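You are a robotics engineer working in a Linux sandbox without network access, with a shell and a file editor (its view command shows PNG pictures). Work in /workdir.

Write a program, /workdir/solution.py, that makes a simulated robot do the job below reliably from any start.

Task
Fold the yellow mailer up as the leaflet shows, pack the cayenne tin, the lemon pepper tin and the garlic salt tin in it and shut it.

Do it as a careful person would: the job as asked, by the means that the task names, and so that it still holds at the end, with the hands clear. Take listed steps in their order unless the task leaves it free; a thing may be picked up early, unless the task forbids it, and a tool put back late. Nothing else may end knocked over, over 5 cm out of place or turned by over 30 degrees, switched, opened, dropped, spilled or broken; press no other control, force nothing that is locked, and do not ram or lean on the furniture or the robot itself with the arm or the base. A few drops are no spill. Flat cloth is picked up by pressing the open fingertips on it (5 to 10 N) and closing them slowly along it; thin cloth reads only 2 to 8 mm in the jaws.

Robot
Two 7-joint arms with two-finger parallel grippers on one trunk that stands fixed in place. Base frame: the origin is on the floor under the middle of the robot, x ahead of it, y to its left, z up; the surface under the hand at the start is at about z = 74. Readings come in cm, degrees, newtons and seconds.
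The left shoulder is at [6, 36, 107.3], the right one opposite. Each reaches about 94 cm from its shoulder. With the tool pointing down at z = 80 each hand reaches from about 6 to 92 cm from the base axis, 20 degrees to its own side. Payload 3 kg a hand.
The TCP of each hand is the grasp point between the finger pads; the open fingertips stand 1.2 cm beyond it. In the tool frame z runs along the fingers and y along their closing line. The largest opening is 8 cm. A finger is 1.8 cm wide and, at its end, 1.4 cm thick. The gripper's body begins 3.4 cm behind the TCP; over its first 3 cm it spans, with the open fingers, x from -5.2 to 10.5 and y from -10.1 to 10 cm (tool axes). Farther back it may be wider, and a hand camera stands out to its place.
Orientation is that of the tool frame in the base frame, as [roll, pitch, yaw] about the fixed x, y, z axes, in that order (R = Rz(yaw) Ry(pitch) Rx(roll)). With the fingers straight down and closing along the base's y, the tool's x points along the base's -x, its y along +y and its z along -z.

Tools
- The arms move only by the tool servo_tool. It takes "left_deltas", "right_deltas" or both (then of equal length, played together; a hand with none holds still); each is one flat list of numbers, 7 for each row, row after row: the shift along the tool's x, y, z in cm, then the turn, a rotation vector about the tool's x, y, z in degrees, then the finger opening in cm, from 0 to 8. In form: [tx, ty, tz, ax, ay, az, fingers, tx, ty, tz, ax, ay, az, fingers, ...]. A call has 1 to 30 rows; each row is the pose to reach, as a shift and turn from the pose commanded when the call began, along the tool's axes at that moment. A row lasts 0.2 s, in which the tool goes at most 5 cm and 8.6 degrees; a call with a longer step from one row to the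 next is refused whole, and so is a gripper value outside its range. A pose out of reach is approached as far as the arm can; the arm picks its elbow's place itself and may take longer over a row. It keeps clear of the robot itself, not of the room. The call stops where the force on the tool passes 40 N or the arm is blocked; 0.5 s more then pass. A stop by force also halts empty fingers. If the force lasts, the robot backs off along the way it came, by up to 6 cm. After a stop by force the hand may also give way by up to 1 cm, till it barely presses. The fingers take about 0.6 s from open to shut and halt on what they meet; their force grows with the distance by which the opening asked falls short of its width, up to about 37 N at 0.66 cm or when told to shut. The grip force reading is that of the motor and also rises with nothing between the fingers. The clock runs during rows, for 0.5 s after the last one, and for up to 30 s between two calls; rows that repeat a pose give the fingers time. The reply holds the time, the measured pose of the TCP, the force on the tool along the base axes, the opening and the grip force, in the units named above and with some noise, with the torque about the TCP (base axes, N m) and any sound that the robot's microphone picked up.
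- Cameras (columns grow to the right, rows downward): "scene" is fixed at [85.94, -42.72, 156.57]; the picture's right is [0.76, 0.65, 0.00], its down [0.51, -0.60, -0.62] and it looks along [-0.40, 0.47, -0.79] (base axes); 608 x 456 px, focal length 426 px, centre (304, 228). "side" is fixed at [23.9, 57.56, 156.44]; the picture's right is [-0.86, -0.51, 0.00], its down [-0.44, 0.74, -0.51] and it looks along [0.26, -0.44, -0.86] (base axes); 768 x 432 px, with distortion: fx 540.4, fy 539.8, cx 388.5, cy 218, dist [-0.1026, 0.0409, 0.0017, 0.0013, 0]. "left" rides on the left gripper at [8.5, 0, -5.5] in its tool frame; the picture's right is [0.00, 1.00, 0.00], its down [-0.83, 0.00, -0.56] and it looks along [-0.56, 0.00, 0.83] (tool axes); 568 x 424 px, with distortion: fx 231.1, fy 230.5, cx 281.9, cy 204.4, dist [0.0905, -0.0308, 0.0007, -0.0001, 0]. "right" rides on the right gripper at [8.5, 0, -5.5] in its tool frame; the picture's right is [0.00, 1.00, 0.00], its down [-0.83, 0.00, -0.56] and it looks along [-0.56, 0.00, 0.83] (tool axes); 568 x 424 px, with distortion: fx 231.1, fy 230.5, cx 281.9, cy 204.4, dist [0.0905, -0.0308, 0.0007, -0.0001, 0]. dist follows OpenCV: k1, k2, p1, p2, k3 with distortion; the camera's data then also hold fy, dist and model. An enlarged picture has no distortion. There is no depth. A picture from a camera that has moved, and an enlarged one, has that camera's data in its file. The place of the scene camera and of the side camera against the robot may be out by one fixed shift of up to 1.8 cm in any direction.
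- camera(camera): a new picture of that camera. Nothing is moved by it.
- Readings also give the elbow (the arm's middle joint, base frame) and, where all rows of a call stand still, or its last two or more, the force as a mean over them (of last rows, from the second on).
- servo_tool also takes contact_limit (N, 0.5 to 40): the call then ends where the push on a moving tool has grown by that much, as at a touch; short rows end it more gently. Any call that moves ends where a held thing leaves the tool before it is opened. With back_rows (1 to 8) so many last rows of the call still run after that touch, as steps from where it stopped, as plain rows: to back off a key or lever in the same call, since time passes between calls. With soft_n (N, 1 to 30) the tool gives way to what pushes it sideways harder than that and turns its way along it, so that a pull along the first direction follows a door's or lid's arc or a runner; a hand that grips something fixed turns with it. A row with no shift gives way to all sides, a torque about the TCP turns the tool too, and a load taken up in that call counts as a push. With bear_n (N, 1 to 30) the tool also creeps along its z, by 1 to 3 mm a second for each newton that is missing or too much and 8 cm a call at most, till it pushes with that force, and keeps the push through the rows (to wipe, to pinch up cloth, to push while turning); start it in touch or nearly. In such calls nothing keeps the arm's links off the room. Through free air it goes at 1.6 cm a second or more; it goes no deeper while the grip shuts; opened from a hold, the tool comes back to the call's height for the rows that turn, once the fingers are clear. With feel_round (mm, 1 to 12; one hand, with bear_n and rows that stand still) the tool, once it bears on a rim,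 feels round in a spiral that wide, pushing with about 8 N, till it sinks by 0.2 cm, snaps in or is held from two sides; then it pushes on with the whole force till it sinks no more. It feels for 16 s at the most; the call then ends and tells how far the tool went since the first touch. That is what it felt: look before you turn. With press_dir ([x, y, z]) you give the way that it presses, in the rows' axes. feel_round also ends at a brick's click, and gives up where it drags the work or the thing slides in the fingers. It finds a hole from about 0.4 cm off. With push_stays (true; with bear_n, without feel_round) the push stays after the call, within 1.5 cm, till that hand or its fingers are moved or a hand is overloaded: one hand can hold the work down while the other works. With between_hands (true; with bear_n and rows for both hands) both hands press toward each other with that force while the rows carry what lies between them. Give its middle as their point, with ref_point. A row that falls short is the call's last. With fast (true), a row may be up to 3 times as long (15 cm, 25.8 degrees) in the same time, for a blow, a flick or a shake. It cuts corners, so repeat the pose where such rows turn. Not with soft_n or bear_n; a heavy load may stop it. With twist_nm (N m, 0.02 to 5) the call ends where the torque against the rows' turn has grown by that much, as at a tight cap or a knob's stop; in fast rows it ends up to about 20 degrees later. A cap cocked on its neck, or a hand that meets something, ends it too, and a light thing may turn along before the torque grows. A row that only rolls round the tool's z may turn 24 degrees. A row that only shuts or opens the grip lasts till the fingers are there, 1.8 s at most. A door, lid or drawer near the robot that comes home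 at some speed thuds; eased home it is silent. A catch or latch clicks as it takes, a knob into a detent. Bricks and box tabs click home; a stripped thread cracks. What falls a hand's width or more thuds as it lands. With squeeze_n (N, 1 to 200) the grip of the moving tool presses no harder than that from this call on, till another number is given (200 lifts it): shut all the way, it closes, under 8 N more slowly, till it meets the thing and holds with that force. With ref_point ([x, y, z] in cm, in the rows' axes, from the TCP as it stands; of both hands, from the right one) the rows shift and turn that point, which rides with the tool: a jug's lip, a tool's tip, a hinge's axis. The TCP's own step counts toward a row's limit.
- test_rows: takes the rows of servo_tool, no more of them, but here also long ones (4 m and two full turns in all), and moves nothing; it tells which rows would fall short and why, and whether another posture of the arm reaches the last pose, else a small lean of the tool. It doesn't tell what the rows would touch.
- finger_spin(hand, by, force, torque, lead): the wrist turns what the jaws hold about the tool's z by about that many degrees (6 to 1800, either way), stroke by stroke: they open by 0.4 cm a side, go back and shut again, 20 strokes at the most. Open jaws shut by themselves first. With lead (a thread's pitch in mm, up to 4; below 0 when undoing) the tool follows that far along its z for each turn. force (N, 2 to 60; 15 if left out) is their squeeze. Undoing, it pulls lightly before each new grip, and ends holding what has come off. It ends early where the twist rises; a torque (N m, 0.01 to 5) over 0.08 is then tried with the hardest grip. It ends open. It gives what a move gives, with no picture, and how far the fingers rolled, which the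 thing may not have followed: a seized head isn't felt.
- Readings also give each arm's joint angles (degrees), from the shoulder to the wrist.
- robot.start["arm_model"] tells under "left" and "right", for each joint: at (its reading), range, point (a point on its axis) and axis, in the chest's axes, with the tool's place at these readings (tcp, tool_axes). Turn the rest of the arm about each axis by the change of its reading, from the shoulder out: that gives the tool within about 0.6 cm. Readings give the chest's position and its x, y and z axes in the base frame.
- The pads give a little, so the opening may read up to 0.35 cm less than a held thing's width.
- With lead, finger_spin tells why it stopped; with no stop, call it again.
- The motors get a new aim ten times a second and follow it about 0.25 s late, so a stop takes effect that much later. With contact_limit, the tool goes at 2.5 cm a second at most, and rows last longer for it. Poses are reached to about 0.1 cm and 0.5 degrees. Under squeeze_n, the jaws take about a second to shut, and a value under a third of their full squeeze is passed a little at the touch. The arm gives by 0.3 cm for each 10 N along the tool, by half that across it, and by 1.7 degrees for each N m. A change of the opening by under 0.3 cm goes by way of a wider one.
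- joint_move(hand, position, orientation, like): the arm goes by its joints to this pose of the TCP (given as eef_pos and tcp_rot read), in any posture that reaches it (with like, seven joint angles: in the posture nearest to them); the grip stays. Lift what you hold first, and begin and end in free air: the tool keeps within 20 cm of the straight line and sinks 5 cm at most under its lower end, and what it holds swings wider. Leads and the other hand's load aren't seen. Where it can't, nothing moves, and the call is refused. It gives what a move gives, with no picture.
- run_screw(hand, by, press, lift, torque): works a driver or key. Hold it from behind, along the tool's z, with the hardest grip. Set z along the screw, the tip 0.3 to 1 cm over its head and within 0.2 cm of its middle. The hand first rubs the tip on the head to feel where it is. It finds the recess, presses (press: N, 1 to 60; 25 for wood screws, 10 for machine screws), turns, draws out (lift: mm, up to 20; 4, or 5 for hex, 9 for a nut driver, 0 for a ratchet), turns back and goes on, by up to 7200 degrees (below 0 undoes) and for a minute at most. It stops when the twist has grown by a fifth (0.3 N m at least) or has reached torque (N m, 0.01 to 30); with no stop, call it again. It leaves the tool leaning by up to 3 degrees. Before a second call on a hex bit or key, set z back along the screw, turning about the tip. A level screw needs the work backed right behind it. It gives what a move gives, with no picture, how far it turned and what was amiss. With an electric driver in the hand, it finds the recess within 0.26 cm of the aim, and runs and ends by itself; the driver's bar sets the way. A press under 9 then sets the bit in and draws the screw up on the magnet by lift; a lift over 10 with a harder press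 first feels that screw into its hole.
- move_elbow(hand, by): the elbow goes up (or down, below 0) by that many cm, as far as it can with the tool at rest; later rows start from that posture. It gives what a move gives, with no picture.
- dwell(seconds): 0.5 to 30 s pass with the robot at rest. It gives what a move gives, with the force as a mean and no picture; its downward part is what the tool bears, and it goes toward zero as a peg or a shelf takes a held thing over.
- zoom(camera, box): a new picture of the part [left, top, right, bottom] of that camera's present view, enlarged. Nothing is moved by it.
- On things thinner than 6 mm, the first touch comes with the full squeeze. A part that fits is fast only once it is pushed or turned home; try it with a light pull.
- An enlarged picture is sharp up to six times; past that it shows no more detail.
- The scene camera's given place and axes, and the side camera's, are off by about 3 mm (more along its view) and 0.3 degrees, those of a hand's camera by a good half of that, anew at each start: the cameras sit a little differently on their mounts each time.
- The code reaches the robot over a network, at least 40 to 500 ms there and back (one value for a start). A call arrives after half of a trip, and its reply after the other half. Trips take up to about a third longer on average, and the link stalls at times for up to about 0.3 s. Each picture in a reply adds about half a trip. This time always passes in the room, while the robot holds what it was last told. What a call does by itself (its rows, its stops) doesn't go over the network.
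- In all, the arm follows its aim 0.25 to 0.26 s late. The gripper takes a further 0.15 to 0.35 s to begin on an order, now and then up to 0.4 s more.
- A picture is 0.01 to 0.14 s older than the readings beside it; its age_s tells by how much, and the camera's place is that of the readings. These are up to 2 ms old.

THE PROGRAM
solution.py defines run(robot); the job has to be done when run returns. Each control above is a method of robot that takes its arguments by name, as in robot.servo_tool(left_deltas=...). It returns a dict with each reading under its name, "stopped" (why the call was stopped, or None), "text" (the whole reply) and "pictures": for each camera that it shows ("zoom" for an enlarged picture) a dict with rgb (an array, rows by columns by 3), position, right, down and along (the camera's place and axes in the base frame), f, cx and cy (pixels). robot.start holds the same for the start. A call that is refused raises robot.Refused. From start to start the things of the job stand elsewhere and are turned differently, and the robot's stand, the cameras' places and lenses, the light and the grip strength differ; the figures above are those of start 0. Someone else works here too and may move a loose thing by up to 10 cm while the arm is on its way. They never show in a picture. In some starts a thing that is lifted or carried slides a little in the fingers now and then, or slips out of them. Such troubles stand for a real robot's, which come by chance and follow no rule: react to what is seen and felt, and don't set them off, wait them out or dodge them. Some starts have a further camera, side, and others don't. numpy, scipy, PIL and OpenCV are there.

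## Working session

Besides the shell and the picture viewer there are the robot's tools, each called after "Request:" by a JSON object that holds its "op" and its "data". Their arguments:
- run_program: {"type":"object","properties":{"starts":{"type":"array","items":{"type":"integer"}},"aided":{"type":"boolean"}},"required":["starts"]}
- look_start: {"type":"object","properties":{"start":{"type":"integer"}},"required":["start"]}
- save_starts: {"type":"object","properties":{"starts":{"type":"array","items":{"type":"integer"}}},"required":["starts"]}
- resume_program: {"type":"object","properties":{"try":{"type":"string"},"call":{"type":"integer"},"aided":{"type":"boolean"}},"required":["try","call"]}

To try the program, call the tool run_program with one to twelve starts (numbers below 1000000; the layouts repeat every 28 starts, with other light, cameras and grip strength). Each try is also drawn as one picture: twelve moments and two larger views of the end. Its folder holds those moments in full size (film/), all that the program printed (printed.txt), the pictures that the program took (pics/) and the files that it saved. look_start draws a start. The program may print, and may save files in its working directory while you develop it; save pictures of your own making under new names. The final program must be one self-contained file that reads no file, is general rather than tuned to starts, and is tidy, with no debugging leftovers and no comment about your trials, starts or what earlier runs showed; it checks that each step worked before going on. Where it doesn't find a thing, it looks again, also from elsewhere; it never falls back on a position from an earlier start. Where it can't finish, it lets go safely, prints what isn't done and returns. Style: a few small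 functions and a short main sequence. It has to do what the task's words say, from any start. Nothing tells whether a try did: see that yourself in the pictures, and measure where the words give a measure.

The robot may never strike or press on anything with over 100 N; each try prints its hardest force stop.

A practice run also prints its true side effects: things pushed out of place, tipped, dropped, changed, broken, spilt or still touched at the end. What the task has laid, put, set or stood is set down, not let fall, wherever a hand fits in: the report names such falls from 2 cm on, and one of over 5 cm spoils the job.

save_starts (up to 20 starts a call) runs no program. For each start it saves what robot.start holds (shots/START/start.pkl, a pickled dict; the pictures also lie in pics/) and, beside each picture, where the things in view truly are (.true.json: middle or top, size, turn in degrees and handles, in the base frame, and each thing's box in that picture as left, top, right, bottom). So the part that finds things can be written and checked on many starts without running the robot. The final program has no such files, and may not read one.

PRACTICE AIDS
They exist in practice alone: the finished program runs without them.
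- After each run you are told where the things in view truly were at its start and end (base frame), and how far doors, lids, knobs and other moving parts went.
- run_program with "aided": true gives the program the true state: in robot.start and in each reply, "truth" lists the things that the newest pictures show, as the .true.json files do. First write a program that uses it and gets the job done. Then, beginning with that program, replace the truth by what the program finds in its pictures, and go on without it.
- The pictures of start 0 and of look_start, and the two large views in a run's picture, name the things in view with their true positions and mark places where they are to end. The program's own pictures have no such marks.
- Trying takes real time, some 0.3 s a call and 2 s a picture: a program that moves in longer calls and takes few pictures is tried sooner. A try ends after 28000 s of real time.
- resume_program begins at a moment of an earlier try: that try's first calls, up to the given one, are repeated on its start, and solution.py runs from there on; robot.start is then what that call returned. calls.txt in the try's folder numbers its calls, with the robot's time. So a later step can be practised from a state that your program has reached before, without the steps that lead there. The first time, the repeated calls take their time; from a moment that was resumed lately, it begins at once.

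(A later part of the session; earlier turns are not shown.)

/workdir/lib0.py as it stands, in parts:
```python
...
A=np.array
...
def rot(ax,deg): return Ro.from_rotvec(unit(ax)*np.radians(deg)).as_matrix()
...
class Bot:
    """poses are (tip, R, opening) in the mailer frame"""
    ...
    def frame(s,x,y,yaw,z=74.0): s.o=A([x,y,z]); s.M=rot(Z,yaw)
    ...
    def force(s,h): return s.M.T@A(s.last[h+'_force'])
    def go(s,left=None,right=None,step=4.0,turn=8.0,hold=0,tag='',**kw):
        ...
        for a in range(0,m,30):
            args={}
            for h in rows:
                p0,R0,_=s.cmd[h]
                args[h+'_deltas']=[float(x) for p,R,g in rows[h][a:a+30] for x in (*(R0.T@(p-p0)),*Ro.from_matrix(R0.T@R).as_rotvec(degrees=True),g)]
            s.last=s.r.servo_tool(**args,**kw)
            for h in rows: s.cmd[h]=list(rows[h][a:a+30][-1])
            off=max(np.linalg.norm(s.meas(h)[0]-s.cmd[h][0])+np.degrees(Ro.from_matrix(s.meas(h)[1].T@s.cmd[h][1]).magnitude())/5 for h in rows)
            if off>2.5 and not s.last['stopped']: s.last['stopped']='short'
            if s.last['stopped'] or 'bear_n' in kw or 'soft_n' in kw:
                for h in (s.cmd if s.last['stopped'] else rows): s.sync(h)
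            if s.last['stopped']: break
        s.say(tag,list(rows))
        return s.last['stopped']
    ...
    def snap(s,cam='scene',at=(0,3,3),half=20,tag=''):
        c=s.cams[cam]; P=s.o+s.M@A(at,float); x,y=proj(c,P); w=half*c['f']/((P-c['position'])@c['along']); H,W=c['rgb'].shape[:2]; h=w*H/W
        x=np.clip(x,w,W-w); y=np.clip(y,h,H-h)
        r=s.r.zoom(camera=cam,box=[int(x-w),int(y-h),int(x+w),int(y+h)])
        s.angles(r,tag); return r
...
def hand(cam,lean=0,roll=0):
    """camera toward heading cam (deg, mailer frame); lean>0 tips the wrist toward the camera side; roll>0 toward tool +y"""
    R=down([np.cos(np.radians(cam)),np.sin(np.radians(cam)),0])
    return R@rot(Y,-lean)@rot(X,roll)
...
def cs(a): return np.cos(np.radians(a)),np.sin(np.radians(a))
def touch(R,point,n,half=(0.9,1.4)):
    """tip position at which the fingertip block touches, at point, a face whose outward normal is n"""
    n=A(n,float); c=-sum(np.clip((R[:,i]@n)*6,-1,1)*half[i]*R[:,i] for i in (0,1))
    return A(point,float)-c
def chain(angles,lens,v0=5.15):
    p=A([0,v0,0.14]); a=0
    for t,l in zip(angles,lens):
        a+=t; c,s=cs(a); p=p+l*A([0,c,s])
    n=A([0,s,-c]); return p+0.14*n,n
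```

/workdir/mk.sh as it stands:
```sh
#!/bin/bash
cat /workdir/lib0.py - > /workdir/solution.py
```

Request:
{"op": "run_program", "data": {"starts": [14], "aided": true}}

```text
start 14: the program ran to its end; ended at 33 s after 24 calls; force stops 0; side effects: fry mailer is still touched; picture: runs/017_start14/film.png
truly, at the start (base frame, cm): yellow mailer middle [52.2, 21.9, 74.1], turned -23.0 degrees; cayenne tin middle [47.2, -18.7, 75.6], turned -105.0 degrees; yellow mailer inside top [52.4, 22.3, 74.3], turned -23.0 degrees; lemon pepper tin middle [55.3, -21.3, 75.6], turned -110.0 degrees; garlic salt tin middle [63.4, -24.0, 75.6], turned -104.0 degrees; yellow mailer back wall middle [55.3, 29.4, 74.1], turned to -0.0 degrees (shut 90.0, open 0.0); yellow mailer right back ear middle [66.1, 24.7, 74.1], turned to 0.0 degrees (shut 90.0, open 0.0); yellow mailer right lid wing middle [68.4, 32.6, 74.1], turned to 0.0 degrees (shut 90.0, open 0.0); yellow mailer lid middle [58.4, 36.7, 74.1], turned to -0.0 degrees (shut 90.0, open 0.0); yellow mailer right outer wall middle [64.0, 17.0, 74.1], turned to -0.0 degrees (shut 90.0, open 0.0); yellow mailer right wall top middle [67.0, 15.7, 74.1], turned to -0.0 degrees (shut 90.0, open 0.0); yellow mailer tuck flap middle [61.3, 43.7, 74.1], turned to -0.0 degrees (shut 90.0, open 0.0); yellow mailer right inner wall middle [70.0, 14.5, 74.1], turned to -0.0 degrees (shut 90.0, open 0.0); yellow mailer left back ear middle [44.4, 33.8, 74.1], turned to 0.0 degrees (shut 90.0, open 0.0); yellow mailer left lid wing middle [48.4, 40.9, 74.1], turned to 0.0 degrees (shut 90.0, open 0.0); yellow mailer front wall middle [49.1, 14.5, 74.1], turned to 0.0 degrees (shut 90.0, open 0.0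)
truly, at the end (base frame, cm): yellow mailer middle [52.3, 22.0, 74.1], turned -23.0 degrees; cayenne tin middle [47.2, -18.7, 75.6], turned -105.0 degrees; yellow mailer inside top [52.4, 22.4, 74.3], turned -23.0 degrees; lemon pepper tin middle [55.3, -21.3, 75.6], turned -110.0 degrees; yellow mailer back wall middle [55.4, 29.5, 74.2], turned to 0.1 degrees (shut 90.0, open 0.0); yellow mailer front wall middle [49.2, 14.6, 74.2], turned to 0.6 degrees (shut 90.0, open 0.0); yellow mailer lid middle [58.5, 36.8, 74.6], turned to 4.7 degrees (shut 90.0, open 0.0); yellow mailer left back ear middle [44.5, 33.9, 74.2], turned to 0.1 degrees (shut 90.0, open 0.0); yellow mailer right back ear middle [66.2, 24.8, 74.2], turned to 0.0 degrees (shut 90.0, open 0.0); yellow mailer right front ear middle [60.0, 10.1, 74.2], turned to 0.0 degrees (shut 90.0, open 0.0); yellow mailer left front ear middle [38.4, 19.2, 74.2], turned to 0.0 degrees (shut 90.0, open 0.0); yellow mailer right outer wall middle [64.1, 17.1, 74.2], turned to 0.0 degrees (shut 90.0, open 0.0); yellow mailer left outer wall middle [40.5, 26.9, 74.2], turned to 0.0 degrees (shut 90.0, open 0.0); yellow mailer left lid wing middle [48.5, 41.0, 74.6], turned to -0.0 degrees (shut 90.0, open 0.0); yellow mailer right lid wing middle [68.5, 32.6, 74.6], turned to -0.0 degrees (shut 90.0, open 0.0); yellow mailer tuck flap middle [61.4, 43.8, 75.2], turned to 0.3 degrees (shut 90.0, open 0.0)
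truly, parts that move: yellow mailer back wall turns from 90 (shut) to 0 (open) degrees: -0 at the start, -0 to 7.8 on the way, 0.1 at the end; yellow mailer right back ear turns from 90 (shut) to 0 (open) degrees: 0 at the start, 0 to 0 on the way, 0 at the end; yellow mailer right lid wing turns from 90 (shut) to 0 (open) degrees: 0 at the start, 0 to 0 on the way, -0 at the end; yellow mailer lid turns from 90 (shut) to 0 (open) degrees: -0 at the start, -0 to 7.9 on the way, 4.7 at the end; yellow mailer right outer wall turns from 90 (shut) to 0 (open) degrees: -0 at the start, -0 to -0 on the way, 0 at the end; yellow mailer right wall top turns from 90 (shut) to 0 (open) degrees: -0 at the start, -0 to -0 on the way, -0 at the end; yellow mailer tuck flap turns from 90 (shut) to 0 (open) degrees: -0 at the start, -0 to 2.5 on the way, 0.3 at the end; yellow mailer right inner wall turns from 90 (shut) to 0 (open) degrees: -0 at the start, -0 to -0 on the way, -0 at the end
[1] above L[-0.02 29.   12.09] R[ 0.03 -5.94 14.97] M52.2,21.9,-22.6
   [3]  M52.2,21.9,-22.7
[4] press L[-0.06 27.65  0.03] R[ 0.01 -3.45  0.56] d[0.01 0.05 0.66] F[-0.8 -4.3 12.4] M52.2,22.0,-22.5
[5] push L[-0.03 27.19  0.16] d[-0.03  0.19  0.19] F[ 0.7  5.7 -1.2] M52.2,22.0,-22.5
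[6] arc L[-0.06 26.52  5.32] d[-0.06  0.19  0.05] F[0.2 4.9 1.2] M52.2,22.0,-22.5 bw=8 l=8 tf=2
[7] arc L[-0.05 15.98 17.41] M52.2,22.0,-22.6 fw=1 l=5
   [8]  M52.2,22.0,-22.6 fw=1 l=5
[9] lean L[ 0.01 15.2  14.83] M52.3,22.0,-22.7 fw=1 l=5
[10] lid L[ 0.   10.91 11.67] M52.3,22.0,-22.7 fw=1 l=5
[11] lid L[-0.09  8.04  8.67] M52.3,22.0,-22.7 fw=1 l=5
   [12]  M52.3,22.0,-22.7 fw=1 l=5
[13] wall L[-0.04  6.27  4.05] M52.3,22.0,-22.7 fw=1 l=5
   [14]  M52.3,22.0,-22.7 fw=1 l=5
[15] wall 95 L[-0.1   5.47  4.06] M52.3,22.0,-22.6 fw=1 l=5
[16] wall 105 L[-0.05  4.7   3.96] F[-1.3  0.3  0.4] M52.3,22.0,-22.6 fw=1 l=5
[17] wall 115 L[-0.09  4.05  3.59] M52.3,22.0,-22.7 fw=1 l=5
[18] wall 125 L[0.   3.48 3.54] M52.3,22.0,-22.8 fw=1 l=5
[19] wall 135 L[-0.05  2.83  3.01] M52.3,22.0,-22.8 fw=1 l=5
[20] wall 145 L[-0.05  1.99  2.63] M52.3,22.0,-22.8 fw=1 l=5
[21] wall 155 L[-0.09  0.72  2.44] M52.3,22.0,-22.8 fw=1 l=5
   [22]  M52.3,22.0,-22.8 fw=1 l=5
   [23]  M52.3,22.0,-22.8 fw=1 l=5
[24] back L[-0.01  7.78  3.5 ] M52.3,22.0,-22.8 fw=1 l=5
```

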